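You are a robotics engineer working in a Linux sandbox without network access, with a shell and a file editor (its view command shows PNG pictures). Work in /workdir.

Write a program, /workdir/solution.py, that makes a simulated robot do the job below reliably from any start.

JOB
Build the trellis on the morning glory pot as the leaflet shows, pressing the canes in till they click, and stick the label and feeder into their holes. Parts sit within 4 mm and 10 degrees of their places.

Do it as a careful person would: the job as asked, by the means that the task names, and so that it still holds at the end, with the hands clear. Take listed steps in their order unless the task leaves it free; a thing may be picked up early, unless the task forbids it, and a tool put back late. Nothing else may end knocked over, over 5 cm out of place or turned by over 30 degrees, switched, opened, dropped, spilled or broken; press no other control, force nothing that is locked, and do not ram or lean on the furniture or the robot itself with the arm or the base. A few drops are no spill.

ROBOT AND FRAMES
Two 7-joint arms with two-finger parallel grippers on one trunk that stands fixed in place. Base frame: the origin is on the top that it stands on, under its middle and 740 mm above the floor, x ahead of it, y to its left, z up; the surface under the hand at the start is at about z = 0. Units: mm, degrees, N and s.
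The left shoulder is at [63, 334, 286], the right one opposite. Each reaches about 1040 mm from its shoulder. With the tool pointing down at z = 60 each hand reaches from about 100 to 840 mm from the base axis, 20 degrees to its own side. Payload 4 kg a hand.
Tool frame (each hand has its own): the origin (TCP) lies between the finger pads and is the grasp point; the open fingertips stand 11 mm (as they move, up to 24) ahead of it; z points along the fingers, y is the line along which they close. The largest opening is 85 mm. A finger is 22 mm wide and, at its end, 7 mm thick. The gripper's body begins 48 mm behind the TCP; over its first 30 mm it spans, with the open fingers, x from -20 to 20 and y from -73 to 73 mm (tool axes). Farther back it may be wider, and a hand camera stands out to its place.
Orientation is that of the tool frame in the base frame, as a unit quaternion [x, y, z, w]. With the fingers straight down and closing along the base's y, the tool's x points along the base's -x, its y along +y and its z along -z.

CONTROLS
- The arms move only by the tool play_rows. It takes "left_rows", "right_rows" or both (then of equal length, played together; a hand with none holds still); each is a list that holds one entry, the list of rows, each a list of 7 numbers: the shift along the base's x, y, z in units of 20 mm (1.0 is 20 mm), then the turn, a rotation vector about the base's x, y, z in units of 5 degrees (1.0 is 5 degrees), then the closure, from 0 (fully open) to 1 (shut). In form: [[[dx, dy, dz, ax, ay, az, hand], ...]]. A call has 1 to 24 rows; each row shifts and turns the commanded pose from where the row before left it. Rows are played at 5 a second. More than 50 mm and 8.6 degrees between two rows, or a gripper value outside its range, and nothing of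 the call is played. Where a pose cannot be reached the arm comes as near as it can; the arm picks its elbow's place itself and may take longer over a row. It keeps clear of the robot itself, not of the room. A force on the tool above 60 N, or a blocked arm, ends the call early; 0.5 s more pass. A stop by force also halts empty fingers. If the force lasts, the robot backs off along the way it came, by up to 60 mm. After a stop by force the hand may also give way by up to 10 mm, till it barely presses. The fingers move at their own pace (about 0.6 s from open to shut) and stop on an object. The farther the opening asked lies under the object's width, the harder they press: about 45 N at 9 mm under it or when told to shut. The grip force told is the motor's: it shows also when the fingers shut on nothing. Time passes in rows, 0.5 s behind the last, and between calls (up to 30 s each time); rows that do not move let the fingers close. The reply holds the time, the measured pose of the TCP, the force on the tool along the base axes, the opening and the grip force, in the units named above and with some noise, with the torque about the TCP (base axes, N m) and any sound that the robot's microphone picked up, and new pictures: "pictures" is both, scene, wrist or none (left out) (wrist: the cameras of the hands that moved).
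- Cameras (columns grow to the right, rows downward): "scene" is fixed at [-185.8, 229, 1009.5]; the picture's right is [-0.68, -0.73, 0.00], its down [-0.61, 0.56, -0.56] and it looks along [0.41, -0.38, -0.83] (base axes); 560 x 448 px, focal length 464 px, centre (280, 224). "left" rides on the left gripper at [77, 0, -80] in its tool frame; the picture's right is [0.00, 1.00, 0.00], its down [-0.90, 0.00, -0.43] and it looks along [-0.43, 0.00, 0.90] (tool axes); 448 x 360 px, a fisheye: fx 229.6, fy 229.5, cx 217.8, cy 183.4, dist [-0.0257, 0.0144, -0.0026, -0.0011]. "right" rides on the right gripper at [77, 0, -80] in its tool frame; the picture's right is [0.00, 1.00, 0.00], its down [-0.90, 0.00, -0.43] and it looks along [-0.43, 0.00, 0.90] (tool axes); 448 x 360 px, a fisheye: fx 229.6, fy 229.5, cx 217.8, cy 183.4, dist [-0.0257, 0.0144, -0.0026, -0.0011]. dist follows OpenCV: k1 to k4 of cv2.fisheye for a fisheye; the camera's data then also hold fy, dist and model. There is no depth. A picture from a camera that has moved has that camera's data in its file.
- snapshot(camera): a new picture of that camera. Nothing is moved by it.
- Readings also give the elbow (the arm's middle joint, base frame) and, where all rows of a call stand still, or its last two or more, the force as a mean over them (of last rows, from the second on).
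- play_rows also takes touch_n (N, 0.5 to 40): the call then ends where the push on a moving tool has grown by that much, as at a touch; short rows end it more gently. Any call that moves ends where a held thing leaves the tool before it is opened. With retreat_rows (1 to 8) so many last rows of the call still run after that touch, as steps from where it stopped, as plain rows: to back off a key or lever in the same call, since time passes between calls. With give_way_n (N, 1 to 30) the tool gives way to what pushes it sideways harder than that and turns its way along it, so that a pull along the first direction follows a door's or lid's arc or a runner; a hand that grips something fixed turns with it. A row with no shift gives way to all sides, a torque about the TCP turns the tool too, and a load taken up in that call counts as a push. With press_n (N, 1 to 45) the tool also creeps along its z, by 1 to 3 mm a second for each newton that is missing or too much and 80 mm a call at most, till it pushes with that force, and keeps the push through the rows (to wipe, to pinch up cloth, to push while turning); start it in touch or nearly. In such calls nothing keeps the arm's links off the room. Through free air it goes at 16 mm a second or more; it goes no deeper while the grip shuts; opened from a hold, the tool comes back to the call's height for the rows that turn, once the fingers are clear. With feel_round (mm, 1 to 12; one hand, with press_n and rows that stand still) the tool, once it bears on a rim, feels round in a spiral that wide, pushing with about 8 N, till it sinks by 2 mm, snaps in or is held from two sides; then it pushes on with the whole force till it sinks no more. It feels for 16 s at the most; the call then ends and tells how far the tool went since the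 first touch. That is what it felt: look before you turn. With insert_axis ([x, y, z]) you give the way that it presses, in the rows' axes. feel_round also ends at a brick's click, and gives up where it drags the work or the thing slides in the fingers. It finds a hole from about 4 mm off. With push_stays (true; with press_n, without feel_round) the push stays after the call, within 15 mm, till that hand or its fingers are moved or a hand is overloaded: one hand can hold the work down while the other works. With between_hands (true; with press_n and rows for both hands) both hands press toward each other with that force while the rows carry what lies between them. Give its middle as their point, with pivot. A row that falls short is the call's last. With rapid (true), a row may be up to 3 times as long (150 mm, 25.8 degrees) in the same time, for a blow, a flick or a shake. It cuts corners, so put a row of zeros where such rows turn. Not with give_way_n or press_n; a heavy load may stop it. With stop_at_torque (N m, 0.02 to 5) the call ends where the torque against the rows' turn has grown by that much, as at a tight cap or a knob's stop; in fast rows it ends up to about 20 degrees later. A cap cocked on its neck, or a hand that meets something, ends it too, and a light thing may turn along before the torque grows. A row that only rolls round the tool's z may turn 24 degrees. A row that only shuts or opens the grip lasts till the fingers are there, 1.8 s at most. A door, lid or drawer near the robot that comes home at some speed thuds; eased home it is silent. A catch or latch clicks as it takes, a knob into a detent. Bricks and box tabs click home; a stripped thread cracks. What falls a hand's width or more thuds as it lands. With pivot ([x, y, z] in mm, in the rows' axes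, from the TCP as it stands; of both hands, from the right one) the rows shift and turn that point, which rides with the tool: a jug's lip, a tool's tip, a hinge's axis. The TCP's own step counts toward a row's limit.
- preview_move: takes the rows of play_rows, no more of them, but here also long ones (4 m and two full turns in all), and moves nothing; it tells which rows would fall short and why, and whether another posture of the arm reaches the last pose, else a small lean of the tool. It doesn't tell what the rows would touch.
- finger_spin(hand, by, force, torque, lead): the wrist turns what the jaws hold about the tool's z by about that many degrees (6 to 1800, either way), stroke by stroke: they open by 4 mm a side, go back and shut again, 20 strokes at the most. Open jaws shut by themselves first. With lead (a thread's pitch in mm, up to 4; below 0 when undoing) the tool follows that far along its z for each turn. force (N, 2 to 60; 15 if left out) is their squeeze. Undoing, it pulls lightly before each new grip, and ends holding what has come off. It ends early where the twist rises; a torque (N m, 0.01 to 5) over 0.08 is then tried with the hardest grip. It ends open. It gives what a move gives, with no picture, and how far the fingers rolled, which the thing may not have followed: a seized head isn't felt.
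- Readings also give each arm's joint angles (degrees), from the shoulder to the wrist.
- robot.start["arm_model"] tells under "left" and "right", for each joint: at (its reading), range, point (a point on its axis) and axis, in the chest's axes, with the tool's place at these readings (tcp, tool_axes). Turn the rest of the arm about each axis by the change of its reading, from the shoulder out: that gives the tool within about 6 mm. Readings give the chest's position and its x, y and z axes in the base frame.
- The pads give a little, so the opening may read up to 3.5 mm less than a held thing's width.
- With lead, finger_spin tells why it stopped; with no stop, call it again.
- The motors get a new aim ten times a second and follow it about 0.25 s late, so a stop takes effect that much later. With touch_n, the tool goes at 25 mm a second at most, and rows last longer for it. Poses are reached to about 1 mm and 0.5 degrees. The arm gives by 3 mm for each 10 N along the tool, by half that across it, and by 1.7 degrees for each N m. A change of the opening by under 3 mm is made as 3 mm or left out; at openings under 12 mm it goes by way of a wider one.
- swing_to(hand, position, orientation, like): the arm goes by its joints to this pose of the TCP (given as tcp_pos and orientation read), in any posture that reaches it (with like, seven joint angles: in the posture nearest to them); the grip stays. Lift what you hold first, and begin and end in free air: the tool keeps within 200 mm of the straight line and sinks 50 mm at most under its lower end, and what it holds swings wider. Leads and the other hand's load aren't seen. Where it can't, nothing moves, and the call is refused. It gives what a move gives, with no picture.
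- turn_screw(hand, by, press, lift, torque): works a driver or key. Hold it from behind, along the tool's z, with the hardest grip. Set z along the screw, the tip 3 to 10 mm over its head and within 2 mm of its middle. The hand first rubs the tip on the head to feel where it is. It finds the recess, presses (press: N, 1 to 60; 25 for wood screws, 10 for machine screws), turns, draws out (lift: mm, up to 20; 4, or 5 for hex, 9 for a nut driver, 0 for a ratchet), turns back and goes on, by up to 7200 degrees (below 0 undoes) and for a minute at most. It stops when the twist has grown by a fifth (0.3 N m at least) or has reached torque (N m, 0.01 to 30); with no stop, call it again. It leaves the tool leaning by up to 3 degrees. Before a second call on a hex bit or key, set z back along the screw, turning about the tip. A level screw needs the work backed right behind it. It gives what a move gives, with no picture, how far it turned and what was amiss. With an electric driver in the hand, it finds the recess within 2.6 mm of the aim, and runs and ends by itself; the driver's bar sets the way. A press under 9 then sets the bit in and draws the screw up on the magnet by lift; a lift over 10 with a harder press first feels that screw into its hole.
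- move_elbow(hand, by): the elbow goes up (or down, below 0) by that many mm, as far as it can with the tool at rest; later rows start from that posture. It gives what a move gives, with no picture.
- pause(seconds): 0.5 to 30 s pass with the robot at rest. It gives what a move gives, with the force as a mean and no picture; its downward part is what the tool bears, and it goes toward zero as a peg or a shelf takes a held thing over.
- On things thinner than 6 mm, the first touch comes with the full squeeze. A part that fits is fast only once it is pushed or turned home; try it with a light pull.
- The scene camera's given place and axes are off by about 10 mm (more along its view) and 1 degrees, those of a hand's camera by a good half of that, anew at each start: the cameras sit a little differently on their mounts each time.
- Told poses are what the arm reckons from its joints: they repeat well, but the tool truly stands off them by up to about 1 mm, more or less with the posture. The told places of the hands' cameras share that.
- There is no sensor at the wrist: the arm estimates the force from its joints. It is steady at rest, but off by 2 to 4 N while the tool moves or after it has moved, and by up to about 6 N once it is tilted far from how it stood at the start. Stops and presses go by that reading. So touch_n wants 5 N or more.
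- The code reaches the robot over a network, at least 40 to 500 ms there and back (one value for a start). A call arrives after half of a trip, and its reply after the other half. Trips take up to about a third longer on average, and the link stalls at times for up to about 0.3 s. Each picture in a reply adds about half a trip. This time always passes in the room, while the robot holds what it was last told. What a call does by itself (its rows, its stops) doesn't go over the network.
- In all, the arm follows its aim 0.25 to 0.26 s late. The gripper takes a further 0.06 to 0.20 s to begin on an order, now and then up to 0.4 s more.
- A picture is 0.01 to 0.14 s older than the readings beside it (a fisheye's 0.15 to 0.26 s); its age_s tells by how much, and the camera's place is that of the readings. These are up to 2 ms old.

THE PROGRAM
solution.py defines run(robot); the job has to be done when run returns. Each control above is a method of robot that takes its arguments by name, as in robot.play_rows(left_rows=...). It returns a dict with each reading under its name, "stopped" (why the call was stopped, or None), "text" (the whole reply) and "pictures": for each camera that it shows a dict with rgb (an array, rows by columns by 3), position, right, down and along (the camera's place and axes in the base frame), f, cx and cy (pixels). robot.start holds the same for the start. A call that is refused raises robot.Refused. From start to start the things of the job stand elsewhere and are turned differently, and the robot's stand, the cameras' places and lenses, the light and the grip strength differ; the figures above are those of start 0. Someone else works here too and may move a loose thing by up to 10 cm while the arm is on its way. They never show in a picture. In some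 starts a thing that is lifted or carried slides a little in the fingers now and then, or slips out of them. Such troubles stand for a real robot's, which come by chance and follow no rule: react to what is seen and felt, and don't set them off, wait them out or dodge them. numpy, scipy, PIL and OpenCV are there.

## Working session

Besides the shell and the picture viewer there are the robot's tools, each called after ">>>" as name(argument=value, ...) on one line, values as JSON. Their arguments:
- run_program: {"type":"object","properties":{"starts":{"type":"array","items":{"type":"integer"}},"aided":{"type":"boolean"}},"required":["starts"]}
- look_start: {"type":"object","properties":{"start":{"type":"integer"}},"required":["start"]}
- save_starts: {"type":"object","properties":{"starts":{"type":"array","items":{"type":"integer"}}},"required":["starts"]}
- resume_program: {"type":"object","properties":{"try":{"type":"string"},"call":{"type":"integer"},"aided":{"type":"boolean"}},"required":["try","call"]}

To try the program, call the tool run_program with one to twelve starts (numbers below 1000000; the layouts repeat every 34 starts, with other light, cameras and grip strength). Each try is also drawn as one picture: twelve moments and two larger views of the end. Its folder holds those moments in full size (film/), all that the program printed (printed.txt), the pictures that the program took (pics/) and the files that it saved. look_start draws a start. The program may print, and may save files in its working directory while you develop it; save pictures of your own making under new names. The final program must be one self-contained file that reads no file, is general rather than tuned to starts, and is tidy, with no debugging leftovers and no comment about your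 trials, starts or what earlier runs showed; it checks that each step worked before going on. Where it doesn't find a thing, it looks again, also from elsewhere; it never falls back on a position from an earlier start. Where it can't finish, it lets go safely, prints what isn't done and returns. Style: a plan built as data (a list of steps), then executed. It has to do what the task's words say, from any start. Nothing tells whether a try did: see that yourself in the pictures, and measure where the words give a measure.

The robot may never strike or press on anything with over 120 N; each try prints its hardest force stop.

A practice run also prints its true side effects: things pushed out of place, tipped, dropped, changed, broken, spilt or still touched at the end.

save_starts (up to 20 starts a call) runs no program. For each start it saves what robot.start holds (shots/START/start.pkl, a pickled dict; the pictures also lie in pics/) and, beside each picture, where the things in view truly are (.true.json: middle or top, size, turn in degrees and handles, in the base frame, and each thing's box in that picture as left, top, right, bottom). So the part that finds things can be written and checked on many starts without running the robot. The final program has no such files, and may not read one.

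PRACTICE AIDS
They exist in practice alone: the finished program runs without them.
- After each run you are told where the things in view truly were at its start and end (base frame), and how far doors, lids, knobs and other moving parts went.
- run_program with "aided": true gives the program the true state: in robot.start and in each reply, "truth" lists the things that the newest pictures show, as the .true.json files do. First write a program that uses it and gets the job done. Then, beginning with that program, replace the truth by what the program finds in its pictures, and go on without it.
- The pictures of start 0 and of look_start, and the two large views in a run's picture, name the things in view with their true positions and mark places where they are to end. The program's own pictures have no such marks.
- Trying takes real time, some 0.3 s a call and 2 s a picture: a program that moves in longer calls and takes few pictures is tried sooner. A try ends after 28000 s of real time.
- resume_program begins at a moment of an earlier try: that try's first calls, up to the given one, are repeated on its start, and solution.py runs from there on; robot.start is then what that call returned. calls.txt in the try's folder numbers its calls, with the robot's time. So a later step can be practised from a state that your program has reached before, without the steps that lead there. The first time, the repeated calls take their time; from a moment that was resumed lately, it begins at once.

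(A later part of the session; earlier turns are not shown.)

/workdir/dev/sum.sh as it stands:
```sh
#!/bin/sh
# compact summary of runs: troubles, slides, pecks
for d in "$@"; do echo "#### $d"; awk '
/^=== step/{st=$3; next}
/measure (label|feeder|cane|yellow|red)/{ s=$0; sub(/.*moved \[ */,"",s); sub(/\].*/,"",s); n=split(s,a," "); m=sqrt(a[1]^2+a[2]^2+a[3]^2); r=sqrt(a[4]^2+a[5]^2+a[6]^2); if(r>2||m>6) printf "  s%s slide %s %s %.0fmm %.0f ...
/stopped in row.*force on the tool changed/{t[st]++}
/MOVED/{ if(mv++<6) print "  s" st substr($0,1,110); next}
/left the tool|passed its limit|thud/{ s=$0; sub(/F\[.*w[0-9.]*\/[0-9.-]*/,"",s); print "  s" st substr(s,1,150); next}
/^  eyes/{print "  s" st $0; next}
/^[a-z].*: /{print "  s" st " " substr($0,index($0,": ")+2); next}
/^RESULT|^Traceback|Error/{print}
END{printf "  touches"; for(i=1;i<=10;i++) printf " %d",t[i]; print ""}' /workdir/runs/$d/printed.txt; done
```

```bash
cd /workdir && cat src/c_vision.py src/d_find.py
```

```text
# ---------------------------------------------------------------- the parts

SOCKET_RING, RIM_TOP, SOIL_TOP = 94.0, 115.0, 100.5
LABEL_HOLE, FEEDER_HOLE = (-42.0, 20.0, SOIL_TOP), (-24.0, -36.0, SOIL_TOP)
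CANE_LENGTH, CANE_RADIUS, CANE_SHOULDER, CANE_COLLAR, TIP_RADIUS = 275.0, 5.0, 255.0, 136.0, 3.0
LABEL_STAKE, LABEL_LENGTH, FEEDER_SPIKE, FEEDER_LENGTH, FEEDER_RADIUS = 54.0, 89.0, 40.0, 112.0, 11.0
HOOPS, HOOP_HEIGHT = ("yellow", "red"), 12.0
CORNERS = (45, 135, 225, 315)
SOCKET_FLOOR = 85.0
CANE_TOP = SOCKET_FLOOR + CANE_LENGTH


def corner(angle, height):
    """Where a socket, a cane or a hoop's eye lies, from the pot's or hoop's middle."""
    return SOCKET_RING * direction(angle, 0) + height * Z


# An outline is a list of (colour channel, samples). A sample is a point on an edge, the edge's
# direction there, and the direction toward the side where the channel is brighter.

def arc(centre, radius, count, bright_side, start=0, end=360):
    out = direction(start + (end - start) * (np.arange(count) + 0.5) / count, np.zeros(count)).T
    return np.stack([centre + radius * out, np.cross(Z, out), bright_side * out], 1)


def line(a, b, count, bright_side):
    points = a + (b - a) * (np.arange(count)[:, None] + 0.5) / count
    return np.stack([points, np.tile(unit(b - a), (count, 1)), np.tile(bright_side, (count, 1))], 1)


def rectangle(centre, half_x, half_y, bright_side):
    return np.vstack([line(centre + s * u - 0.7 * v, centre + s * u + 0.7 * v, 4, bright_side * s * unit(u))
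                      for u, v in ((half_x * X, half_y * Y), (half_y * Y, half_x * X)) for s in (1, -1)])


def rod_sides(low, high, radius, count, eye):
    toward, lean = unit(eye * [1, 1, 0]), min(radius / np.hypot(*eye[:2]), 0.9)
    sides = [s * np.sqrt(1 - lean ** 2) * np.cross(Z, toward) + lean * toward for s in (1, -1)]
    return np.vstack([line(radius * s + low * Z, radius * s + high * Z, count, -s) for s in sides])


def rod_end(height, outward, radius, rounding, eye):
    """The silhouette of a rod's rounded end."""
    centre = (height - outward * rounding) * Z
    sight = unit(eye - centre)
    middle = heading(sight) + (180 if sight[2] * outward > 0 else 0)
    edge = arc(centre, radius - rounding, 7, 1, middle - 25, middle + 25)
    normal = unit(np.cross(edge[:, 1], sight))
    normal *= np.sign(normal @ (outward * Z + 0.5 * direction(middle, 0)))[:, None]
    return np.stack([edge[:, 0] + rounding * normal, edge[:, 1], -normal], 1)


def pot_outline(_eye):
    blue = [arc(RIM_TOP * Z, 77.5, 40, 1)]
    for a in CORNERS:
        blue += [arc(RIM_TOP * Z, 84.7, 8, -1, a + 15, a + 75), arc(corner(a, RIM_TOP), 5.5, 14, 1),
                 arc(corner(a, RIM_TOP), 10.5, 12, -1, a - 120, a + 120)]
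    white = [rectangle(LABEL_HOLE, 2, 6.5, 1), rectangle(LABEL_HOLE, 5.5, 10, -1),
             rectangle(FEEDER_HOLE, 4.2, 4.2, 1), rectangle(FEEDER_HOLE, 7.8, 7.8, -1)]
    return [("blue", np.vstack(blue)), ("white", np.vstack(white))]


def hoop_top():
    edges = []
    for a in CORNERS:
        edges += [arc(HOOP_HEIGHT * Z, r, 8, side, a + 12, a + 78) for r, side in ((91.4, 1), (96.6, -1))]
        edges += [arc(corner(a, HOOP_HEIGHT), 10.4, 6, -1, b - 60, b + 60) for b in (a, a + 180)]
    return np.vstack(edges)


def eye_holes(radius, count):
    return np.vstack([arc(corner(a, HOOP_HEIGHT), radius, count, 1) for a in CORNERS])


def yellow_outline(_eye):
    return [("yellow", np.vstack([hoop_top(), eye_holes(6.4, 12)]))]


def red_outline(eye):
    edges = hoop_top()
    edges[((eye - edges[:, 0]) * edges[:, 2]).sum(1) < 0, 0, 2] = 0
    holes = eye_holes(3.6, 8)
    return [("red", edges), ("light", holes[np.linalg.norm(holes[:, 0] - eye, axis=1) < 230])]


def cane_top(eye):
    return np.vstack([rod_sides(CANE_SHOULDER - 50, CANE_SHOULDER - 3, CANE_RADIUS, 7, eye),
                      rod_sides(CANE_SHOULDER + 4, CANE_LENGTH - 4, TIP_RADIUS, 6, eye),
                      rod_end(CANE_LENGTH, 1, TIP_RADIUS, 2.9, eye)])


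def cane_outline(eye):
    return [("green", np.vstack([rod_end(0, -1, CANE_RADIUS, 1.5, eye), rod_sides(3, 30, CANE_RADIUS, 8, eye),
                                 rod_sides(30, CANE_COLLAR - 10, CANE_RADIUS, 12, eye),
                                 rod_sides(CANE_COLLAR - 3, CANE_COLLAR - 1, 8, 2, eye),
                                 rod_sides(CANE_COLLAR + 6, CANE_SHOULDER - 50, CANE_RADIUS, 8, eye), cane_top(eye)]))]


def tips_outline(eye):
    """The upper ends of the four standing canes, in the pot's frame."""
    feet = [corner(a, SOCKET_FLOOR) for a in CORNERS]
    return [("green", np.vstack([cane_top(eye - foot) + [foot, 0 * Z, 0 * Z] for foot in feet]))]


def feeder_outline(eye):
    body = [rod_sides(FEEDER_SPIKE + 6, FEEDER_LENGTH - 6, FEEDER_RADIUS, 14, eye),
            rod_end(FEEDER_LENGTH, 1, FEEDER_RADIUS, 5, eye), rod_end(FEEDER_SPIKE, -1, FEEDER_RADIUS, 5, eye)]
    return [("green", np.vstack(body)), ("white", np.vstack([rod_sides(2, 28, 4, 8, eye), rod_end(0, -1, 4, 1, eye)]))]


def box_silhouette(centre, half, eye):
    edges = []
    for k, s, t in itertools.product(range(3), (1, -1), (1, -1)):
        along, u, v = np.roll(np.eye(3), k, 0) * [[1], [s], [t]]
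        middle = centre + (u + v) * half
        if ((eye - middle) @ u > 0) != ((eye - middle) @ v > 0):
            reach = 0.9 * along * half
            edges.append(line(middle - reach, middle + reach, int(along @ half / 2) + 1, -unit(u + v)))
    return np.vstack(edges)


def label_outline(eye):
    plate = box_silhouette((LABEL_STAKE + LABEL_LENGTH) / 2 * Z, (1.5, 25, (LABEL_LENGTH - LABEL_STAKE) / 2), eye)
    edges = np.vstack([plate, box_silhouette(LABEL_STAKE / 2 * Z, (1.5, 6, LABEL_STAKE / 2), eye)])
    joint = (np.abs(edges[:, 0, 1]) < 7) & (np.abs(edges[:, 0, 2] - LABEL_STAKE) < 1)
    return [("white", edges[~joint])]


def leaflet_outline(_eye):
    foot, rise = -96 * X, 80 * X + 160 * Z
    sides = [line(foot + s * 210 * Y, foot + s * 210 * Y + rise, 12, -s * Y) for s in (1, -1)]
    return [("paper", np.vstack([line(foot - 210 * Y, foot + 210 * Y, 36, unit(rise))] + sides))]


OUTLINES = {"pot": pot_outline, "yellow": yellow_outline, "red": red_outline, "tips": tips_outline,
            "cane": cane_outline, "feeder": feeder_outline, "label": label_outline, "leaflet": leaflet_outline}


# ---------------------------------------------------------------- pictures

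WOOD = np.float32([170, 135, 95])
CHANNELS = {"blue": lambda r, g, b: b - 0.5 * r,
            "green": lambda r, g, b: 1.5 * (g - 0.6 * r - 0.4 * b),
            "yellow": lambda r, g, b: 0.5 * (r + g) - 0.7 * b,
            "red": lambda r, g, b: 1.5 * (r - 1.26 * g),
            "light": lambda r, g, b: r,
            "paper": lambda r, g, b: 250 * np.clip(b / (r + 1), 0.55, 0.75),
            "white": lambda r, g, b: 2 * np.minimum(np.minimum(r, g), b) - np.maximum(np.maximum(r, g), b)}


class Camera:
    """A hand camera: how it sits on its mount, and its colour balance."""

    def __init__(self):
        self.mount, self.gain, self.calibrated = np.eye(4), np.ones(3, np.float32), False

    def balance(self, rgb):
        """The picture with the table's wood brought to a standard colour."""
        hue, saturation, value = cv2.split(cv2.cvtColor(rgb, cv2.COLOR_RGB2HSV))
        wood = (hue > 9) & (hue < 23) & (saturation > 70) & (saturation < 160) & (value > 60)
        if wood.mean() > 0.12:
            self.gain = WOOD / np.median(rgb[wood], 0).astype(np.float32)
        return rgb * self.gain


class View:
    """One picture of a fisheye hand camera. Balls (centres, radii) hide what lies behind them."""

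    def __init__(self, picture, camera, balls):
        self.lens, self.camera, self.rgb = picture, camera, camera.balance(picture["rgb"])
        axes = np.column_stack([picture["right"], picture["down"], picture["along"]])
        self.told = frame(picture["position"], Rotation.from_matrix(axes).as_matrix())
        self.layers, self.depth = {}, np.zeros(self.rgb.shape[:2], np.float32)
        cv2.circle(self.depth, (int(picture["cx"]), int(picture["cy"])), int(picture["f"]), 1e4, -1)
        self.depth[:5], self.depth[-5:], self.depth[:, :5], self.depth[:, -5:] = 0, 0, 0, 0
        self.depth = self.behind(*balls).depth

    @property
    def pose(self):
        return self.told @ self.camera.mount

    def behind(self, centres, radii):
        """The same view with more of it hidden."""
        local = carry(inverse(self.pose), centres)
        far, cover = np.linalg.norm(local, axis=1), np.full_like(self.depth, 1e4)
        for i, pixel in sorted(enumerate(self.project(centres)), key=lambda item: radii[item[0]] - far[item[0]]):
            if local[i, 2] > max(0.2 * far[i], radii[i]):
                size = self.lens["f"] * np.arcsin(radii[i] / far[i])
                cv2.circle(cover, pixel.astype(int).tolist(), int(size) + 1, far[i] - radii[i], -1)
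        view = copy.copy(self)
        view.depth = np.minimum(self.depth, cover)
        return view

    def project(self, points):
        lens, p = self.lens, carry(inverse(self.pose), points)
        across = np.hypot(p[..., 0], p[..., 1]) + 1e-9
        angle = np.minimum(np.arctan2(across, p[..., 2]), 1.4)
        scale = angle * np.polyval(np.r_[lens["dist"][::-1], 1], angle ** 2) / across
        return p[..., :2] * scale[..., None] * [lens["f"], lens["fy"]] + [lens["cx"], lens["cy"]]

    def shows(self, points, pixels):
        u, v = np.moveaxis(np.clip(pixels, 0, np.array(self.depth.shape[::-1]) - 1).astype(int), -1, 0)
        return np.linalg.norm(points - self.pose[:3, 3], axis=-1) < self.depth[v, u]

    def sample(self, name, pixels):
        if name not in self.layers:
            self.layers[name] = cv2.GaussianBlur(CHANNELS[name](*cv2.split(self.rgb)), (0, 0), 0.6)
        return cv2.remap(self.layers[name], pixels.astype(np.float32), None, cv2.INTER_CUBIC,
                         borderMode=cv2.BORDER_REPLICATE)


# ---------------------------------------------------------------- fitting outlines to pictures

@dataclass
class Guess:
    """A thing's pose, and how far it may be off along and about its own axes.

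    A fit counts the edge samples that agree (votes), and their share in each view, the best first.
    """
    kind: str
    pose: np.ndarray
    doubt: tuple
    hidden_below: float = -np.inf
    shares: tuple = (0.0,)
    votes: int = 0

    @property
    def support(self):
        """The share that two views reach, if there are two."""
        return self.shares[:2][-1]


def edges_in_view(view, guess):
    """For each channel: the outline's points in the thing's frame, their pixels and normals."""
    found = []
    for channel, edge in OUTLINES[guess.kind](carry(inverse(guess.pose), view.pose[:3, 3])):
        edge = edge[carry(guess.pose, edge[:, 0])[:, 2] > guess.hidden_below]
        pixels, along, toward = (view.project(carry(guess.pose, edge[:, 0] + 0.1 * d))
                                 for d in (0, edge[:, 1], edge[:, 2]))
        normals = unit(along - pixels)[:, ::-1] * [1, -1]
        normals *= np.sign(((toward - pixels) * normals).sum(1))[:, None]
        seen = view.shows(carry(guess.pose, edge[:, 0]), pixels)
        if seen.any():
            found.append((channel, edge[seen, 0], pixels[seen], normals[seen]))
    return found


def best_shift(view, edges, reach):
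    """The shift in the picture that lays an outline on the strongest edges."""
    shifts = np.mgrid[-reach:reach + 1, -reach:reach + 1].reshape(2, -1).T
    score = -0.3 * np.hypot(*shifts.T)
    for channel, _, pixels, normals in edges:
        bright, dark = (view.sample(channel, (pixels + s * normals)[:, None] + shifts) for s in (1, -1))
        score += np.clip(bright - dark, -25, 25).sum(0)
    return shifts[np.argmax(score)]


def find_edges(view, channel, pixels, normals, reach):
    """How far along its normal each edge really lies, and how clear it is (0 to 1)."""
    steps = np.arange(-reach - 1, reach + 1.01, 0.25)
    profile = view.sample(channel, pixels[:, None] + steps[:, None] * normals[:, None])
    rise, steps = profile[:, 6:] - profile[:, :-6], steps[3:-3]
    peak = np.argmax(rise, 1)
    inner = np.clip(peak, 1, len(steps) - 2)
    a, b, c = (rise[np.arange(len(rise)), inner + k] for k in (-1, 0, 1))
    offset = steps[inner] + 0.25 * np.clip(0.5 * (a - c) / np.minimum(a - 2 * b + c, -1e-6), -1, 1)
    return offset, (peak == inner) * np.clip((b - 6) / 12, 0, 1)


def fit(views, guesses, search=8, calibrate=False, stray=0.4):
    """Moves the guesses, and with calibrate the camera's mount, until outlines and pictures agree.

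    Further unknowns: how much thinner each thing looks (pixels) and how far each camera strays (mm).
    """
    doubt = np.r_[np.concatenate([(*g.doubt, 0.15) for g in guesses]), np.full(3 * len(views), stray),
                  np.array([6, 6, 8, 1, 1, 1]) * calibrate]
    prior, total = 1 / np.maximum(doubt, 1e-4) ** 2, np.zeros(len(doubt))
    for stage, reach in enumerate((3, 4, 3, 2, 1.5, 1.5)):
        parts = [(np.zeros((0, len(doubt))), [], [], np.zeros((0, 2)))]
        for (i, view), (j, guess) in itertools.product(enumerate(views), enumerate(guesses)):
            own = 7 * len(guesses) + 3 * i + np.arange(3)
            pose = frame(total[own]) @ guess.pose
            edges = edges_in_view(view, replace(guess, pose=pose))
            start = best_shift(view, edges, search) if stage == 0 else np.zeros(2)
            for channel, points, pixels, normals in edges:
                offset, weight = find_edges(view, channel, pixels + start, normals, reach)
                world = carry(pose, points)
                slope = np.stack([((view.project(world + 0.05 * d) - pixels) * normals).sum(1) * 20
                                  for d in (X, Y, Z)], 1)
                row = np.zeros((len(points), len(doubt)))
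                row[:, own], row[:, 7 * j + 6] = slope, 1
                for place, where, sign in ((slice(7 * j, 7 * j + 6), pose, 1), (slice(-6, None), view.pose, -1)):
                    local = slope @ where[:3, :3]
                    row[:, place] = sign * np.hstack([local, np.radians(np.cross(carry(inverse(where), world), local))])
                parts.append((row, offset + normals @ start - total[7 * j + 6], weight, np.tile((i, j), (len(row), 1))))
        rows, misses, weights, owners = map(np.concatenate, zip(*parts))
        step = np.zeros(len(doubt))
        for scale in (20, 8, 4, 2, 1, 1) if stage == 0 else (1.5, 1, 0.6, 0.5):
            weighted = rows.T * 2 * weights / (1 + ((misses - rows @ step) / scale) ** 2)
            step = np.linalg.solve(weighted @ rows + np.diag(prior), weighted @ misses - prior * total)
        total += step
        for j, guess in enumerate(guesses):
            guess.pose = guess.pose @ nudge(step[7 * j:7 * j + 6])
        if calibrate:
            views[0].camera.mount = views[0].camera.mount @ nudge(step[-6:])
    agree = (weights > 0.3) & (np.abs(misses - rows @ step) < 1.1)
    for j, guess in enumerate(guesses):
        by_view = [agree[(owners == (i, j)).all(1)] for i in range(len(views))]
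        true_to_size = abs(total[7 * j + 6]) < 0.9
        guess.shares = sorted((true_to_size * seen.sum() / max(len(seen), 15) for seen in by_view), reverse=True)
        guess.votes = sum(seen.sum() for seen in by_view)
    return guesses


# ---------------------------------------------------------------- finding things on the table

MAP_STEP, MAP_REACH = 3.0, 600.0
BLOCK_FLOOR, REST_HEIGHT = 6.0, 16.5
LENGTH = {"cane": CANE_LENGTH, "feeder": FEEDER_LENGTH, "label": LABEL_LENGTH}


def lying(kind, height):
    """A long part on its side: its x points up."""
    return shift(z=height) @ turn(Y, -90) @ shift(z=-LENGTH[kind] / 2)


# For each kind: the ways it can rest, as supplied or fallen, and the turns to try them at.
RESTING = {"pot": ([np.eye(4)], range(0, 360, 3)),
           "leaflet": ([np.eye(4)], np.arange(-45, 45, 1.0)),
           "yellow": ([np.eye(4)], range(0, 90, 2)),
           "red": ([np.eye(4)], range(0, 90, 2)),
           "cane": ([lying("cane", REST_HEIGHT), lying("cane", 7)], range(0, 360, 2)),
           "feeder": ([shift(z=BLOCK_FLOOR), lying("feeder", FEEDER_RADIUS)], range(0, 360, 8)),
           "label": ([shift(z=BLOCK_FLOOR), lying("label", 1.5)], range(0, 360, 6))}
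LEAST_VOTES = {"pot": 110, "leaflet": 26, "yellow": 80, "red": 65, "cane": 62, "feeder": 28, "label": 28}


def middle(kind, pose):
    return carry(pose, LENGTH.get(kind, 0) / 2 * Z)


def at_rest(kind, pose, height_doubt=0.3):
    """A guess for a thing that rests somewhere near that pose."""
    up = np.abs(pose[2, :3]) > 0.7
    in_block = kind in LENGTH and up[2] and pose[2, 3] < 30
    return Guess(kind, pose, (*np.where(up, height_doubt, 15), *np.where(up, 8, 0.5)),
                 37 if in_block else -np.inf)


def sweep(view, kind, resting, count):
    """The places and turns at which the resting thing's outline meets the most edges."""
    offsets = np.arange(-MAP_REACH, MAP_REACH, MAP_STEP)
    ground = np.stack(np.meshgrid(view.pose[0, 3] + offsets, view.pose[1, 3] + offsets, [0.0], indexing="ij"), -1)[:, :, 0]
    maps, pairs, margin = {}, [], 90

    def map_of(channel, level):
        if (channel, level) not in maps:
            points = ground + level * MAP_STEP * Z
            pixels = view.project(points)
            values, seen = view.sample(channel, pixels), view.shows(points, pixels)
            plain = CHANNELS[channel](*WOOD)
            maps[channel, level] = np.pad(np.where(seen, values - plain, 0), margin).astype(np.int16)
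        return maps[channel, level]

    standing = kind in LENGTH and resting[2, 2] > 0.7
    eye = carry(inverse(resting), (-300 * standing, 0, 400))
    for channel, edge in OUTLINES[kind](eye):
        edge = edge[carry(resting, edge[:, 0])[:, 2] > at_rest(kind, resting).hidden_below]
        pairs += [(channel, carry(resting, [point + 2.5 * toward, point - 2.5 * toward]))
                  for point, _, toward in edge[::1 + len(edge) // 60]]
    best, best_yaw = np.full(ground.shape[:2], -1, np.int16), np.zeros(ground.shape[:2])
    for yaw in RESTING[kind][1]:
        score, spin = np.zeros_like(best), turn(Z, yaw)
        for channel, pair in pairs:
            bright, dark = (map_of(channel, k)[margin + i:, margin + j:][:len(best), :len(best)]
                            for i, j, k in np.round(carry(spin, pair) / MAP_STEP).astype(int))
            score += cv2.min(cv2.max(cv2.subtract(bright, dark), -20), 20)
        best_yaw[score > best], best = yaw, np.maximum(best, score)
    poses = []
    for _ in range(count):
        i, j = np.unravel_index(np.argmax(best), best.shape)
        poses.append(frame(ground[i, j]) @ turn(Z, best_yaw[i, j]) @ resting)
        along = poses[-1][1::-1, 2] * LENGTH.get(kind, 0) / MAP_STEP
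        cv2.line(best, *(np.int32((j, i) + s * along).tolist() for s in (1, -1)), -1, 18)
    return poses


def look_alikes(kind, pose):
    """Poses that are easily taken for this one."""
    if kind == "pot":
        return [pose @ turn(Z, a) for a in (0, 90, 180, 270)]
    if kind == "cane":
        return [pose, pose @ shift(z=CANE_LENGTH) @ turn(X, 180)]
    return [pose]


def refine(views, kind, pose, search=8, height_doubt=0.3):
    """The best fit of a thing that rests near that pose."""
    guesses = [fit(views, [at_rest(kind, alike, height_doubt)], search)[0] for alike in look_alikes(kind, pose)]
    return max(guesses, key=lambda guess: guess.votes)


def find(views, kind, fallen=False):
    """The pose of the clearest thing of that kind, or None."""
    guesses = [refine([view], kind, pose, 2, 1 if view.camera.calibrated else 6) for view in views
               for resting in RESTING[kind][0][:1 + fallen] for pose in sweep(view, kind, resting, 4)]
    clear = [guess for guess in guesses if guess.support > 0.75 and guess.votes >= LEAST_VOTES[kind]]
    return max(clear, key=lambda guess: guess.votes * guess.support ** 2).pose if clear else None


def table_edges(views):
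    """The table's far and right edge, as far as bare wood is seen to reach."""
    xs, ys = np.arange(100, 1100, 5.0), np.arange(-1500, 700, 5.0)
    ground = np.stack(np.meshgrid(xs, ys, [0.0], indexing="ij"), -1)[:, :, 0]
    wood = np.zeros(ground.shape[:2], bool)
    for view in views:
        pixels = view.project(ground)
        rgb = cv2.remap(cv2.blur(view.rgb, (3, 3)), pixels.astype(np.float32), None, cv2.INTER_LINEAR) / WOOD
        near = np.linalg.norm(ground - view.pose[:3, 3], axis=2) < 2 * view.pose[2, 3]
        wood |= near & view.shows(ground, pixels) & (rgb[..., 2] < 1.06 * rgb[..., 0]) & (rgb[..., 0] > 0.4)
    _, labels, stats, _ = cv2.connectedComponentsWithStats(cv2.morphologyEx(np.uint8(wood), cv2.MORPH_OPEN, np.ones((5, 5))))
    table = labels == 1 + np.argmax(stats[1:, cv2.CC_STAT_AREA])
    return xs[table.sum(1) > 20].max(), ys[table.sum(0) > 20].min()
```

```bash
cd /workdir && cat src/e_hand.py src/f_cell.py; cat dev/logwrap.py dev/full.py
```

```text
# ---------------------------------------------------------------- driving one hand

FULL_OPENING, TOUCH, STEER_GAIN = 85.0, 8.0, 0.7


def play_together(steps_of, **feel):
    """Plays steps (mm and degrees) for each hand. Only calls that feel their way may be stopped."""
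    rows = {hand.name + "_rows": [[[*map(float, step / [20, 20, 20, 5, 5, 5]), hand.closure] for step in steps]]
            for hand, steps in steps_of.items()}
    reply = next(iter(steps_of)).call("play_rows", **rows, **feel)
    for hand, steps in steps_of.items():
        hand.aim = hand.pose if reply["stopped"] else reduce(stepped, steps, hand.aim)
    if reply["stopped"] and (not feel or "left the tool" in reply["stopped"]):
        raise Trouble(reply["stopped"])
    return reply


class Hand:
    """One arm with its gripper and camera."""

    def __init__(self, robot, name, readings):
        self.robot, self.name, self.readings, self.camera = robot, name, readings, Camera()
        chest = frame(readings["chest position"], np.array(readings["chest axes"]).T)
        self.arm = Arm(readings["arm_model"][name], chest)
        self.aim, self.closure = self.pose, float(np.clip(1 - self.width / FULL_OPENING, 0, 1))
        self.load, self.grasp = None, None      # name of the held part; tool pose in its frame
        self.span, self.source = 0.0, None      # the part's width between the fingers; where it was taken from
        self.planned, self.parked = [], False   # poses it is about to pass; whether it is out of the way
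        self.free_height, self.clicks = 0.0, 0  # where it came down from; clicks heard so far

    @property
    def pose(self):
        axes = Rotation.from_quat(self.readings[self.name + "_orientation"]).as_matrix()
        return frame(self.readings[self.name + "_tcp_pos"], axes)

    @property
    def joints(self):
        return np.array(self.readings[self.name + "_joint angles"], float)

    @property
    def width(self):
        return self.readings[self.name + "_grip_width"]

    @property
    def force(self):
        return np.array(self.readings[self.name + "_contact_force"], float)

    @property
    def holds(self):
        return max(self.span - 3.5, 1.2) < self.width < self.span + 4

    def call(self, control, **arguments):
        try:
            reply = getattr(self.robot, control)(**arguments)
        except self.robot.Refused as refusal:
            raise NoWay(f"{control} was refused: {refusal}") from refusal
        self.readings.update({key: value for key, value in reply.items() if key != "pictures"})
        self.clicks += "snap" in reply["text"].partition("heard:")[2]
        return reply

    def play(self, steps, **feel):
        return play_together({self: steps}, **feel)

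    def line(self, goal, pace=25.0, **feel):
        """Moves straight to a pose, by about pace mm a row."""
        way = step_between(self.aim, goal)
        count = int(max(np.linalg.norm(way[:3]) / pace, np.linalg.norm(way[3:]) / 5)) + 1
        for done in range(0, count, 24):
            reply = self.play([way / count] * min(24, count - done), **feel)
            if reply["stopped"]:
                break
        return reply

    def feel_to(self, goal, pace=5.0):
        """Moves straight until a light touch. Returns how far the goal still is."""
        self.line(goal, pace, touch_n=TOUCH)
        return apart(self.pose, goal)[0]

    def steer(self, goal, count):
        """Sinks to a pose in short steps, each of which makes up for how far the last one strayed."""
        rise = max(self.pose[2, 3] - goal[2, 3], 0)
        for height, drop in zip(np.linspace(rise, 0, count + 1), np.full(count, rise / count)):
            stray = step_between(self.pose, raised(goal, height))
            self.play([STEER_GAIN * stray - drop * np.eye(6)[2]])

    def swing(self, postures):
        """Turns the joints through the postures, in stages short enough to stay on that path."""
        for start, goal in zip([self.joints] + postures, postures):
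            count = int((np.abs(goal - start) * JOINT_WEIGHT).max() // 30) + 1
            for q in np.linspace(start, goal, count + 1)[1:]:
                self.swing_stage(q)

    def swing_stage(self, q, halvings=2):
        pose = self.arm.chain(q[None])[0][0]
        try:
            reply = self.call("swing_to", hand=self.name, position=pose[:3, 3].tolist(), like=q.tolist(),
                              orientation=Rotation.from_matrix(pose[:3, :3]).as_quat().tolist())
        except NoWay:
            if halvings:
                for part in ((self.joints + q) / 2, q):
                    self.swing_stage(part, halvings - 1)
            else:
                self.line(pose)
            return
        self.aim = self.pose if reply["stopped"] else pose
        if reply["stopped"]:
            raise Trouble(f"the {self.name} arm was stopped: {reply['stopped']}")

    def open_to(self, width):
        self.closure = float(np.clip(1 - width / FULL_OPENING, 0, 1))
        return self.play([np.zeros(6)])

    def check_grip(self):
        if not self.holds:
            raise Trouble(f"the {self.load} is not between the fingers")

    def rest(self, seconds=0.5):
        return self.call("pause", seconds=seconds)

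    def balls(self, hand_balls):
        """Balls that cover the arm as it stands and wherever it is about to go."""
        postures = [self.joints[None]]
        for pose in self.planned:
            postures.append(self.arm.follow(postures[-1], pose[None], 4)[0])
        centres, radii = self.arm.balls(np.vstack(postures), hand_balls)
        return np.vstack([*centres, self.arm.shoulder]), np.r_[np.tile(radii, len(postures)), 72]

    def silhouette(self):
        centres, radii = self.arm.balls(self.joints[None], gripper_balls(self.width))
        return centres[0], radii


# ---------------------------------------------------------------- the work place

CAMERA_IN_TOOL = frame((77, 0, -80), Rotation.from_matrix(
    np.column_stack([Y, (-0.9026, 0, -0.4306), (-0.4306, 0, 0.9026)])).as_matrix())
ABOVE_ALL, ABOVE_SMALL_PARTS, ABOVE_FLAT_PARTS = 280.0, 125.0, 35.0


def kind_of(name):
    return name.split()[0]


def viewpoint(target, distance, azimuth, elevation, upside_down):
    """The tool pose from which the camera sees the target a little above its fingers."""
    sight = -direction(azimuth, elevation)
    right = direction(azimuth + (90 if upside_down else -90), 0)
    camera = frame(target - distance * sight, np.column_stack([right, np.cross(sight, right), sight]))
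    return camera @ turn(X, -9) @ inverse(CAMERA_IN_TOOL)


def body_balls(kind, pose):
    """Balls (x, y, z, radius) that cover a thing."""
    if kind in HOOPS:
        balls = [(*corner(a, 6), 10) for a in range(0, 360, 9)]
    else:
        balls = {"pot": [(0, 0, 62, 82), (22, 0, 165, 48)],
                 "leaflet": [(z / 2 - 71, y, z - 5, 36) for y in range(-180, 181, 45) for z in range(30, 265, 45)],
                 "label": [(0, 0, z, 8) for z in (6, 20, 34, 48)] + [(0, y, 72, 18) for y in (-12, 12)],
                 "feeder": [(0, 0, z, 6) for z in (5, 17, 29)] + [(0, 0, z, 13) for z in (50, 67, 84, 101)],
                 "cane": [(0, 0, z, 8) for z in np.linspace(6, CANE_LENGTH - 6, 22)]}[kind]
    balls = np.array(balls, float)
    return np.column_stack([carry(pose, balls[:, :3]), balls[:, 3]])


def blocks_of(kind, pose):
    """Upright obstacles that cover a thing."""
    if kind == "pot":
        return ([block(pose, RIM_TOP, radius=85), block(pose @ shift(19, -3), 152, (14, 31), 12),
                 block(pose @ shift(23, 4.5) @ turn(Z, 27), 180, (33, 12), 7), block(pose @ shift(25, 1), 212, (7, 18), 12)]
                + [block(pose @ frame(corner(a, 0)), RIM_TOP, radius=11) for a in CORNERS])
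    if kind == "leaflet":
        return [block(pose @ shift(near / 2), top, ((200 - near) / 2, 215))
                for near, top in ((0, 30), (15, 70), (35, 130), (65, 200), (100, 275))]
    if kind == "holder":
        return [block(pose, 36, (22, 60))]
    if kind in HOOPS:
        return [block(pose, body_balls(kind, pose)[:, 2].max() + 6, radius=104)]
    if kind == "label" and pose[2, 2] > 0.9:
        return [block(pose, pose[2, 3] + LABEL_LENGTH, (0, 24), 2)]
    foot, head = carry(pose, [0 * Z, LENGTH[kind] * Z])
    radius = {"cane": 6, "feeder": 12, "label": 25}[kind]
    top = max(foot[2], head[2]) + min(radius, 12) * np.hypot(*pose[:2, 2])
    return [block(frame((foot + head) / 2) @ turn(Z, heading(head - foot)), top,
                  (np.hypot(*(head - foot)[:2]) / 2, 0), radius)]


class Cell:
    """Both hands and what is known of the things round them."""

    def __init__(self, robot):
        readings = {key: value for key, value in robot.start.items() if key != "pictures"}
        self.hands = [Hand(robot, name, readings) for name in ("left", "right")]
        self.things, self.seats = {}, {}    # poses: in the base frame; of fitted parts, in the pot's frame
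        self.first_views = [self.view_of(hand, robot.start["pictures"][hand.name]) for hand in self.hands]
        self.floor, self.walls, self.pot_astray = ABOVE_ALL, None, False
        self.measure_table(self.first_views)

    def measure_table(self, views):
        far, right = table_edges(views)
        self.walls = (far, right - 10)

    def set_pot(self, pose):
        self.things["pot"] = pose = shift(*pose[:2, 3]) @ turn(Z, heading(pose[:2, 0]))
        self.things.update({name: pose @ seat for name, seat in self.seats.items()})
        self.pot_astray = False

    def set_holder(self):
        """The block that holds label and feeder lies between them."""
        label, feeder = self.things["label"], self.things["feeder"]
        if label[2, 2] > 0.9 and abs(apart(label, feeder)[0] - 62) < 10:
            self.things["holder"] = frame((label + feeder)[:3, 3] / 2, label[:3, :3])

    def other(self, hand):
        return self.hands[hand is self.hands[0]]

    def by_distance(self, point):
        return sorted(self.hands, key=lambda hand: np.linalg.norm(hand.arm.shoulder - point))

    # ------------------------------------------------ moving

    @staticmethod
    def loaded_balls(hand):
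        balls = gripper_balls(hand.width)
        return np.vstack([balls, body_balls(kind_of(hand.load), inverse(hand.grasp))]) if hand.load else balls

    def blocks(self, hand, ignore=()):
        mast = [block(np.eye(4), 1200, radius=45), block(np.eye(4), 80, (90, 30), 5),
                block(frame(self.other(hand).arm.shoulder), 350, radius=52)]
        away = [*ignore, *(h.load for h in self.hands)]
        return mast + [b for name, pose in self.things.items() if name not in away for b in blocks_of(kind_of(name), pose)]

    def space(self, hand):
        """What the hand and its load must avoid on the way."""
        other = self.other(hand)
        return Space(hand.arm, self.loaded_balls(hand), self.blocks(hand), self.walls, self.floor,
                     other.balls(self.loaded_balls(other)))

    def work_space(self, hand, opening, part, watched=False):
        """What the hand must avoid while it handles the part, the other arm being parked or about to watch."""
        shoulder = self.other(hand).arm.shoulder
        other_arm, room = (shoulder + np.outer(range(0, 450, 60), Z), np.full(8, 78)), None
        if watched:
            pot = self.things["pot"][:3, 3]
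            room = np.linspace(pot + 200 * unit(shoulder - pot) + 200 * Z, shoulder + 300 * Z, 5)
        return Space(hand.arm, gripper_balls(opening), self.blocks(hand, [part]), self.walls, -2.0, other_arm, room)

    def travel(self, hand, ranked):
        """Swings to the first posture of a well ranked way that it finds a path to; returns its option."""
        space, goals = self.space(hand), []
        for way in ranked:
            if len(goals) < 30 and all(np.abs(way[2] - goal[2]).max() > 10 + len(goals) for goal in goals):
                goals += [way] if min(space.clearance(way[2][None])) > -3 else []
        postures, costs = np.array([goal[2] for goal in goals]), np.array([goal[0] for goal in goals])
        route = next(filter(None, (goals and space.route(hand.joints, postures, costs, margin) for margin in SWING_MARGINS)), None)
        if route is None:
            raise NoWay(f"the {hand.name} hand has no free way")
        _, which, posture = goals[route[0]]
        if np.abs(posture - hand.joints).max() > 0.5:
            hand.parked = False
            hand.free_height = 0.0
            hand.swing(route[1])
        hand.free_height = hand.aim[2, 3]
        return which

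    def park(self, hand):
        """Takes the hand up and to its own side, away from the work."""
        if not hand.parked:
            side, above_base = np.sign(hand.arm.shoulder[1]), hand.arm.shoulder * [1, 1, 0] + 540 * Z
            options = [(0.3 * abs(azimuth - 60), [frame(above_base) @ turn(Z, side * azimuth) @ shift(330) @ turn(Y, 145) @ turn(Z, roll)])
                       for azimuth in range(-15, 76, 15) for roll in range(0, 360, 45)]
            self.travel(hand, self.space(hand).rank(options, hand.joints, 12))
            hand.parked = True

    # ------------------------------------------------ looking

    def view_of(self, hand, picture):
        return View(picture, hand.camera, map(np.concatenate, zip(*(h.silhouette() for h in self.hands))))

    def look(self, hand):
        hand.rest()
        return self.view_of(hand, hand.call("snapshot", camera=hand.name)["pictures"][hand.name])

    def past_known(self, view):
        """The view without what the leaflet, the pot and the fitted parts hide."""
        balls = [body_balls(kind_of(name), self.things[name]) for name in ("leaflet", "pot", *self.seats) if name in self.things]
        return view.behind(np.vstack(balls)[:, :3], np.vstack(balls)[:, 3]) if balls else view

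    def look_at(self, hand, target, distances, elevations, sights=(), dislike=lambda way: 0, seen=None):
        """A picture of the target; the first distance and elevation are liked best.

        The first of the sights must be in free view, the others should be; the thing named seen hides nothing.
        """
        space, options = self.space(hand), []
        hiding, other_arm = replace(space, blocks=self.blocks(hand, [seen]), floor=-50), self.other(hand).silhouette()
        steps = np.r_[np.arange(14.0, 60, 5), np.arange(60.0, 450, 15)][:, None]
        for distance, elevation, azimuth in itertools.product(distances, elevations, range(0, 360, 15)):
            way = direction(azimuth, elevation)
            cost = 0.1 * abs(distance - distances[0]) + 0.4 * abs(elevation - elevations[0]) + dislike(way)
            for number, sight in enumerate(sights):
                ray = sight + np.minimum(steps, distance - 30) * unit(target + distance * way - sight)
                if min(hiding.gaps(ray).min(), ball_gap(ray, np.zeros(len(ray)), *other_arm)) < 1:
                    cost += 25 if number else np.inf
            if np.isfinite(cost):
                options += [(cost + 3 * flip, [viewpoint(target, distance, azimuth, elevation, flip)]) for flip in (0, 1)]
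        self.travel(hand, space.rank(options, hand.joints, 15) if options else [])
        return self.look(hand)

    def look_round(self, hand, target, count, spread, distances, elevations, sights=(), earlier=()):
        """Pictures of the target from directions that differ, if possible, by the spread, also from earlier ones."""
        views = []

        def sameness(way):
            angles = np.array([angle_between(way, view.pose[:3, 3] - target) for view in (*earlier, *views)])
            return 1.5 * np.maximum(spread - np.minimum(angles, 180 - angles), 0).sum()

        for _ in range(count):
            views.append(self.look_at(hand, target, distances, elevations, sights, sameness))
        return views

    def spot(self, name, views, fallen=False):
        """Notes where the thing is if the views show it."""
        kind = kind_of(name)
        found = find(views if kind in ("pot", "leaflet") else list(map(self.past_known, views)), kind, fallen)
        if found is not None and kind == "pot":
            self.set_pot(found)
        elif found is not None:
            self.things[name] = found
        return found is not None

    def search(self, name, near, fallen=False):
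        """Looks over the table, place by place, until the thing is found."""
        places = [np.array([x, y, 0.0]) for x in (250, self.walls[0] - 180) for y in np.arange(self.walls[1] + 220, 600, 280)]
        for place in [near * [1, 1, 0]] + sorted(places, key=lambda place: np.linalg.norm(place - near)):
            for hand in self.by_distance(place):
                try:
                    if not hand.load:
                        self.park(self.other(hand))
                        view = self.look_at(hand, place, (420, 500, 580), (80, 65, 50))
                        if self.spot(name, [view], fallen):
                            return
                        break
                except Trouble:
                    continue
        raise Trouble(f"the {name} is not to be seen")

    def calibrate(self, hand):
        """Finds how the hand's camera sits on its mount, from pictures all round the pot."""
        self.park(self.other(hand))
        views = self.look_round(hand, carry(self.things["pot"], 110 * Z), 4, 50, (220, 260, 310, 380), (60, 75, 45, 35))
        pot, = fit(views, [Guess("pot", self.things["pot"], (20, 20, 0.3, 0, 0, 10))], 16, calibrate=True)
        if min(pot.shares) < 0.6:
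            hand.camera.mount = np.eye(4)
            self.spot("pot", views[-1:])
            raise Trouble(f"the {hand.name} camera's pictures of the pot don't agree")
        hand.camera.calibrated = True
        self.set_pot(pot.pose)
        return views


import pickle, time, traceback, os
np.set_printoptions(precision=2,suppress=True,linewidth=220)
def six(p): return step_between(np.eye(4),p)
class Logged:
    def __init__(s,r): s.r=r; s.start=r.start; s.Refused=r.Refused; s.n=0; s.log=[]; s.truth=r.start.get('truth'); s.quiet=False; s.fits=[]; s.balls={}; s.known=list(s.truth or []); s.busy=lambda:[]
    def __getattr__(s,name):
        def f(**kw):
            try: r=getattr(s.r,name)(**kw)
            except s.r.Refused as e:
                print('   REFUSED',name,str(e)[:200]); raise
            s.n+=1
            if r.get('truth'):
                for a in r['truth']:
                    o=[b for b in s.known if b['name']==a['name']]
                    if a['name']!='green cane':
                        if o and np.abs(np.array(a['centre'])-o[0]['centre']).max()>2.5 and a['name'] not in s.busy(): print('  MOVED',a['name'],o[0]['centre'],o[0]['yaw'],'->',a['centre'],a['yaw'],a['tilt'])
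                        s.known=[b for b in s.known if b['name']!=a['name']]+[a]
                s.truth=r['truth']
            if name=='snapshot':
                s.log.append((s.n,kw['camera'],r['pictures'][kw['camera']],r.get('truth'))); s.quiet or print(f'   #{s.n} snap {kw["camera"]}'); return r
            h=kw.get('hand') or ('left' if 'left_rows' in kw else 'right' if 'right_rows' in kw else None)
            ex=[l[:110] for l in r['text'].split('\n') if l and not l.startswith(('left_','right_','chest','time','hardest','stops so','pictures')) and 'allow a turn' not in l]
            if h and (ex or name!='swing_to' and not s.quiet and not('left_rows' in kw and 'right_rows' in kw)):
                o={k:v for k,v in kw.items() if k not in('hand','left_rows','right_rows','position','orientation','like')}
                print(f"   #{s.n} t{r['time']} {name[:5]} {h[0]} {o or ''} p{r[h+'_tcp_pos']} F{r[h+'_contact_force']} w{r[h+'_grip_width']}/{r[h+'_finger_force']}",ex or '')
            elif ex: print('   #',s.n,name,ex)
            return r
        return f
    def save(s): pickle.dump(dict(log=s.log,fits=s.fits,balls=s.balls),open('log.pkl','wb'))
TRUE={'pot':'morning glory pot','label':'plant label','feeder':'plant feeder','cane':'green cane','yellow':'yellow hoop','red':'red hoop','leaflet':'trellis leaflet','tips':'morning glory pot'}
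def versus(truth,g):
    c=[a for a in truth or [] if a['name']==TRUE[g.kind]]
    m=carry(g.pose,{'pot':106,'tips':106,'yellow':6,'red':6}.get(g.kind,LENGTH.get(g.kind,0)/2)*Z)
    if not c: return f'at {m}'
    a=min(c,key=lambda a:np.linalg.norm(a['centre']-m))
    return f"at {m} err {m-a['centre']} yaw {heading(g.pose[:2,0]):.1f}/{a['yaw']} tilt {angle_between(g.pose[:3,2],Z):.1f}/{a['tilt']}"
ROB=None; _fit=fit
def show(name,g): print(f'  fit{getattr(g,"no","")} {name} {g.kind} sup {'/'.join(f'{x:.2f}'[1:] if x<1 else '1' for x in g.shares)} v{g.votes} moved {g.moved}',versus(ROB.truth,g))
def fit(views,guesses,*a,**k):
    import sys
    before=[g.pose.copy() for g in guesses]; out=_fit(views,guesses,*a,**k); f=sys._getframe(1); names=[]
    while f and len(names)<6: names.append(f.f_code.co_name); f=f.f_back
    if 'find' not in names:
        ROB.fits.append((ROB.n,names[0],[(next((n for n,_,p,_ in ROB.log if p is v.lens),0),v.camera.mount.copy(),v.camera.gain.copy()) for v in views],[(g.kind,b,g.pose.copy(),g.doubt,g.hidden_below) for g,b in zip(guesses,before)]))
        for g,b in zip(guesses,before):
            g.no=len(ROB.fits)-1; g.moved=six(inverse(b)@g.pose)
            if names[0] not in('measure','hoop_on_canes','check_seated'): show(names[0],g)
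    return out
def note(name,x):
    if name=='steered': print('  steered error',step_between(x[1],x[0].pose),'aim',step_between(x[1],x[0].aim))
    elif name=='eyes': print('  eyes aside',x[0].round(1),'above',x[1].round(1))
    elif name=='pairs': print('  pairs',x)
    elif name=='bear': print('  bear',np.round(x[0],1),np.round(x[1]))
    else:
        for g in x: show(name,g)
_vi=View.__init__
def _view(s,picture,camera,balls):
    balls=list(balls); _vi(s,picture,camera,balls); ROB.balls[ROB.n]=(balls,camera.mount.copy(),camera.gain.copy())
View.__init__=_view
_rec=Builder.recover
def _recover(b):
    dump(b,ROB.k,f'trouble{ROB.n}'); _rec(b)
Builder.recover=_recover
def dump(b,k,fn=None):
    c=b.cell; ROB.k=k
    pickle.dump(dict(k=k,n=ROB.n,readings=c.hands[0].readings,job={a:v for a,v in vars(b).items() if a!='cell'},cell={a:v for a,v in vars(c).items() if a not in('hands','first_views')},
        hands=[dict(mount=h.camera.mount,gain=h.camera.gain,cal=h.camera.calibrated,parked=h.parked,load=h.load,grasp=h.grasp,closure=h.closure,aim=h.aim,span=h.span,source=h.source,planned=h.planned,free_height=h.free_height) for h in c.hands]),open(f'{fn}.pkl' if fn else f'state{k}.pkl','wb'))
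    print(f'--- {fn}' if fn else f'=== step {k} at call {ROB.n}: '+PLAN[k].title)
def restore(robot,path):
    d=pickle.load(open(path,'rb')); st=pickle.load(open('/workdir/shots/5/start.pkl','rb'))
    robot.start=dict(robot.start,pictures=st['pictures']); b=Builder(robot); vars(b).update(d['job']); vars(b.cell).update(d['cell']); robot.n=d['n']
    for h,e in zip(b.cell.hands,d['hands']):
        h.camera.mount,h.camera.gain,h.camera.calibrated,h.parked,h.load,h.grasp,h.closure,h.aim=[e[k] for k in('mount','gain','cal','parked','load','grasp','closure','aim')]
        vars(h).update({k:e[k] for k in('span','source','planned','free_height') if k in e})
    return b,d['k']
RESUME=None
def run(robot):
    global ROB
    ROB=robot=Logged(robot)
    b,k0=restore(robot,RESUME) if RESUME else (Builder(robot),0)
    res='DONE'; t0=time.time()
    try:
        for k,step in list(enumerate(PLAN))[k0:]:
            robot.busy=lambda: [TRUE[kind_of(step.arguments[0])]] if step.arguments else []
            dump(b,k)
            if not carry_out(b,step): res='GAVE UP at '+step.title; carry_out(b,PLAN[-1]); break
    except Exception: print(traceback.format_exc()); res='CRASH'
    robot.save(); print('RESULT',res,f'real {time.time()-t0:.0f}s cpu {time.process_time():.0f}s')
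```

```bash
cd /workdir && dev/sum.sh 035_start{0,3,8,15,2,4,7,11,12} | cut -c1-170
```

```text
#### 035_start0
  s6 slide cane .96/.90 15mm 4deg
  s7 slide yellow .95/.65/.62 7mm 3deg
  s7  eyes aside [1.1 1.  0.4 0.6] above [-20.5 -20.1 -20.1 -20.4]
  s8   #502 t1181.4 play_ l  p[309.0, -114.2, 352.0]  ['stopped in row 2 (left hand): the held thing left the tool; the commanded pose is now the measured
  s8push the yellow hoop down to the collars: stopped in row 2 (left hand): the held thing left the tool; the commanded pose is now the measured one
  s9 slide red .97/.92/.91 3mm 3deg
  s9  eyes aside [1.6 1.5 1.6 1.7] above [-13.7 -13.8 -10.2 -10.1]
RESULT DONE real 1850s cpu 89s
  touches 1 1 1 2 1 1 0 0 0 0
#### 035_start3
  s1 slide label .77/.76/.74 6mm 4deg
  s7 slide yellow .88/.76/.50 10mm 2deg
  s7 slide yellow .82/.66 4mm 4deg
  s7  eyes aside [0.9 0.4 0.5 1. ] above [-20.3 -20.1 -19.8 -20.1]
  s9 slide red .95/.91/.86 2mm 2deg
  s9 slide red .99/.93 2mm 3deg
  s9  eyes aside [0.3 0.8 1.  0.5] above [-9.2 -2.  -2.3 -9.5]
RESULT DONE real 1477s cpu 63s
  touches 1 0 3 1 1 1 0 0 0 0
#### 035_start8
  s1 slide label .94/.72/.71 7mm 1deg
  s5 slide cane 1/.93 10mm 4deg
  s7 slide yellow .90/.67/.67 4mm 3deg
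  s7  eyes aside [0.1 0.1 0.1 0. ] above [-18.4 -19.7 -19.7 -18.4]
  s9 slide red .96/.94/.93 5mm 2deg
  s9  eyes aside [1.4 1.3 0.4 0.7] above [-2.4 -2.9  0.4  0.9]
RESULT DONE real 1447s cpu 81s
  touches 1 1 1 1 1 1 0 0 0 0
#### 035_start15
  s1 the label touches too early
  s1 the label touches too early
  s1 slide label .87/.59/.53 21mm 12deg
  s1 the label has slid in the fingers, or the pot has shifted
  s2 slide feeder .90/.70/.42 6mm 3deg
  s3  MOVED plant feeder [380.0, 52.0, 126.0] -128.0 -> [383.0, 52.0, 126.0] -128.0 3
  s5 slide cane .97/.78 14mm 4deg
  s7 slide yellow .90/.68/.66 7mm 3deg
  s7  eyes aside [0.7 0.5 0.8 0.9] above [-19.  -19.5 -18.8 -18.3]
  s9 slide red .94/.90/.88 6mm 3deg
  s9  eyes aside [0.6 0.3 0.6 0.8] above [-6.2 -6.1 -4.1 -4.1]
RESULT DONE real 1542s cpu 88s
  touches 2 0 1 2 1 1 0 0 0 0
#### 035_start2
  s1 no hand can both pick and fit the label
  s1 the label is not as it was seen
  s7 slide yellow .87/.79/.73 5mm 3deg
  s7  eyes aside [0.3 0.5 0.8 0.7] above [-19.8 -19.3 -18.9 -19.5]
  s9 slide red .96/.91/.85 5mm 3deg
  s9  eyes aside [0.6 0.3 0.4 0.6] above [-7.9 -7.7 -5.8 -6. ]
RESULT DONE real 1755s cpu 87s
  touches 2 1 1 1 1 1 0 0 0 0
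#### 035_start4
  s2 slide feeder .82/.72/.62 6mm 9deg
  s7 slide yellow .84/.71/.37 16mm 5deg
  s7 slide yellow .79/.60 2mm 4deg
  s7  eyes aside [1.  0.2 0.7 1.2] above [-19.8 -19.4 -19.2 -19.6]
  s9 slide red .91/.87/.85 7mm 4deg
  s9  eyes aside [0.7 0.6 0.5 0.7] above [-13.1 -14.4 -14.6 -13.3]
RESULT DONE real 1343s cpu 72s
  touches 1 0 1 1 1 1 0 0 0 0
#### 035_start7
  s2   #112 t221.6 play_ r  p[604.8, -281.7, 152.7]  ['stopped in row 6 (right hand): the held thing left the tool; the commanded pose is now the measured
  s2stick the feeder into its hole: stopped in row 6 (right hand): the held thing left the tool; the commanded pose is now the measured one
  s2 slide feeder .76/.75/.69 4mm 3deg
  s6 slide cane .97/.87 17mm 5deg
  s7 slide yellow .89/.70/.61 6mm 5deg
  s7  eyes aside [0.7 0.5 0.4 0.6] above [-20.  -20.5 -20.4 -19.9]
  s9 slide red .96/.90/.88 4mm 3deg
  s9  eyes aside [0.6 0.7 1.4 1.3] above [-8.7 -8.8 -6.4 -6.3]
RESULT DONE real 1402s cpu 86s
  touches 1 1 1 0 1 1 0 0 0 0
#### 035_start11
  s7 slide yellow .81/.78/.71 5mm 2deg
  s7  eyes aside [0.6 0.6 0.6 0.6] above [-19.8 -20.  -19.7 -19.5]
  s9 slide red .96/.94/.90 5mm 3deg
  s9  eyes aside [0.3 0.5 0.5 0.3] above [-7.6 -7.6 -4.5 -4.6]
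RESULT DONE real 1519s cpu 86s
  touches 1 0 1 1 1 1 0 0 0 0
#### 035_start12
  s2 slide feeder .82/.70/.70 8mm 1deg
  s5 slide cane .95/.92 12mm 3deg
  s7 slide yellow .85/.70/.64 5mm 5deg
  s7 slide yellow .86/.71 8mm 0deg
  s7  eyes aside [0.6 0.4 0.7 0.8] above [-18.6 -18.8 -18.8 -18.5]
  s9 slide red .95/.90/.83 5mm 2deg
  s9  eyes aside [0.7 0.7 0.7 0.7] above [3.7 4.1 6.9 6.5]
  s9 the red hoop's eyes are not over the tips
  s9  MOVED yellow hoop [405.0, 140.0, 226.0] -179.0 -> [401.0, 135.0, 228.0] 179.0 2
  s9  MOVED plant label [363.0, 161.0, 115.0] -89.0 -> [362.0, 158.0, 116.0] -90.0 2
  s9  MOVED plant feeder [383.0, 106.0, 126.0] -171.0 -> [378.0, 100.0, 127.0] -172.0 2
  s9  MOVED morning glory pot [405.0, 140.0, 106.0] -90.0 -> [404.0, 137.0, 107.0] -91.0 2
  s9  MOVED yellow hoop [401.0, 135.0, 228.0] 179.0 -> [404.0, 137.0, 227.0] 179.0 1
  s9 slide red .32/.27/.27 12mm 3deg
  s9 the red can't be made out in the hand
  s9 slide red .28/.27/.24 13mm 6deg
  s9 the red can't be made out in the hand
  s9 slide red .29/.28/.24 9mm 1deg
  s9 the red can't be made out in the hand
  s9 slide red .31/.23/.22 9mm 1deg
  s9 the red can't be made out in the hand
  s9 slide red .33/.30/.19 9mm 5deg
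  s9 the red can't be made out in the hand
  s9 slide red .36/.32/.27 15mm 6deg
  s9 the red can't be made out in the hand
  s9 slide red .32/.28/.20 12mm 4deg
  s9 the red can't be made out in the hand
  s9 slide red .27/.24/.21 11mm 3deg
  s9 the red can't be made out in the hand
  s9 slide red .29/.28/.18 10mm 5deg
  s9 the red can't be made out in the hand
  s9  MOVED yellow hoop [404.0, 131.0, 227.0] 175.0 -> [431.0, 80.0, 229.0] 100.0 3
RESULT GAVE UP at thread the red hoop on the tips real 2267s cpu 154s
  touches 3 0 1 1 2 1 0 0 1 0
```

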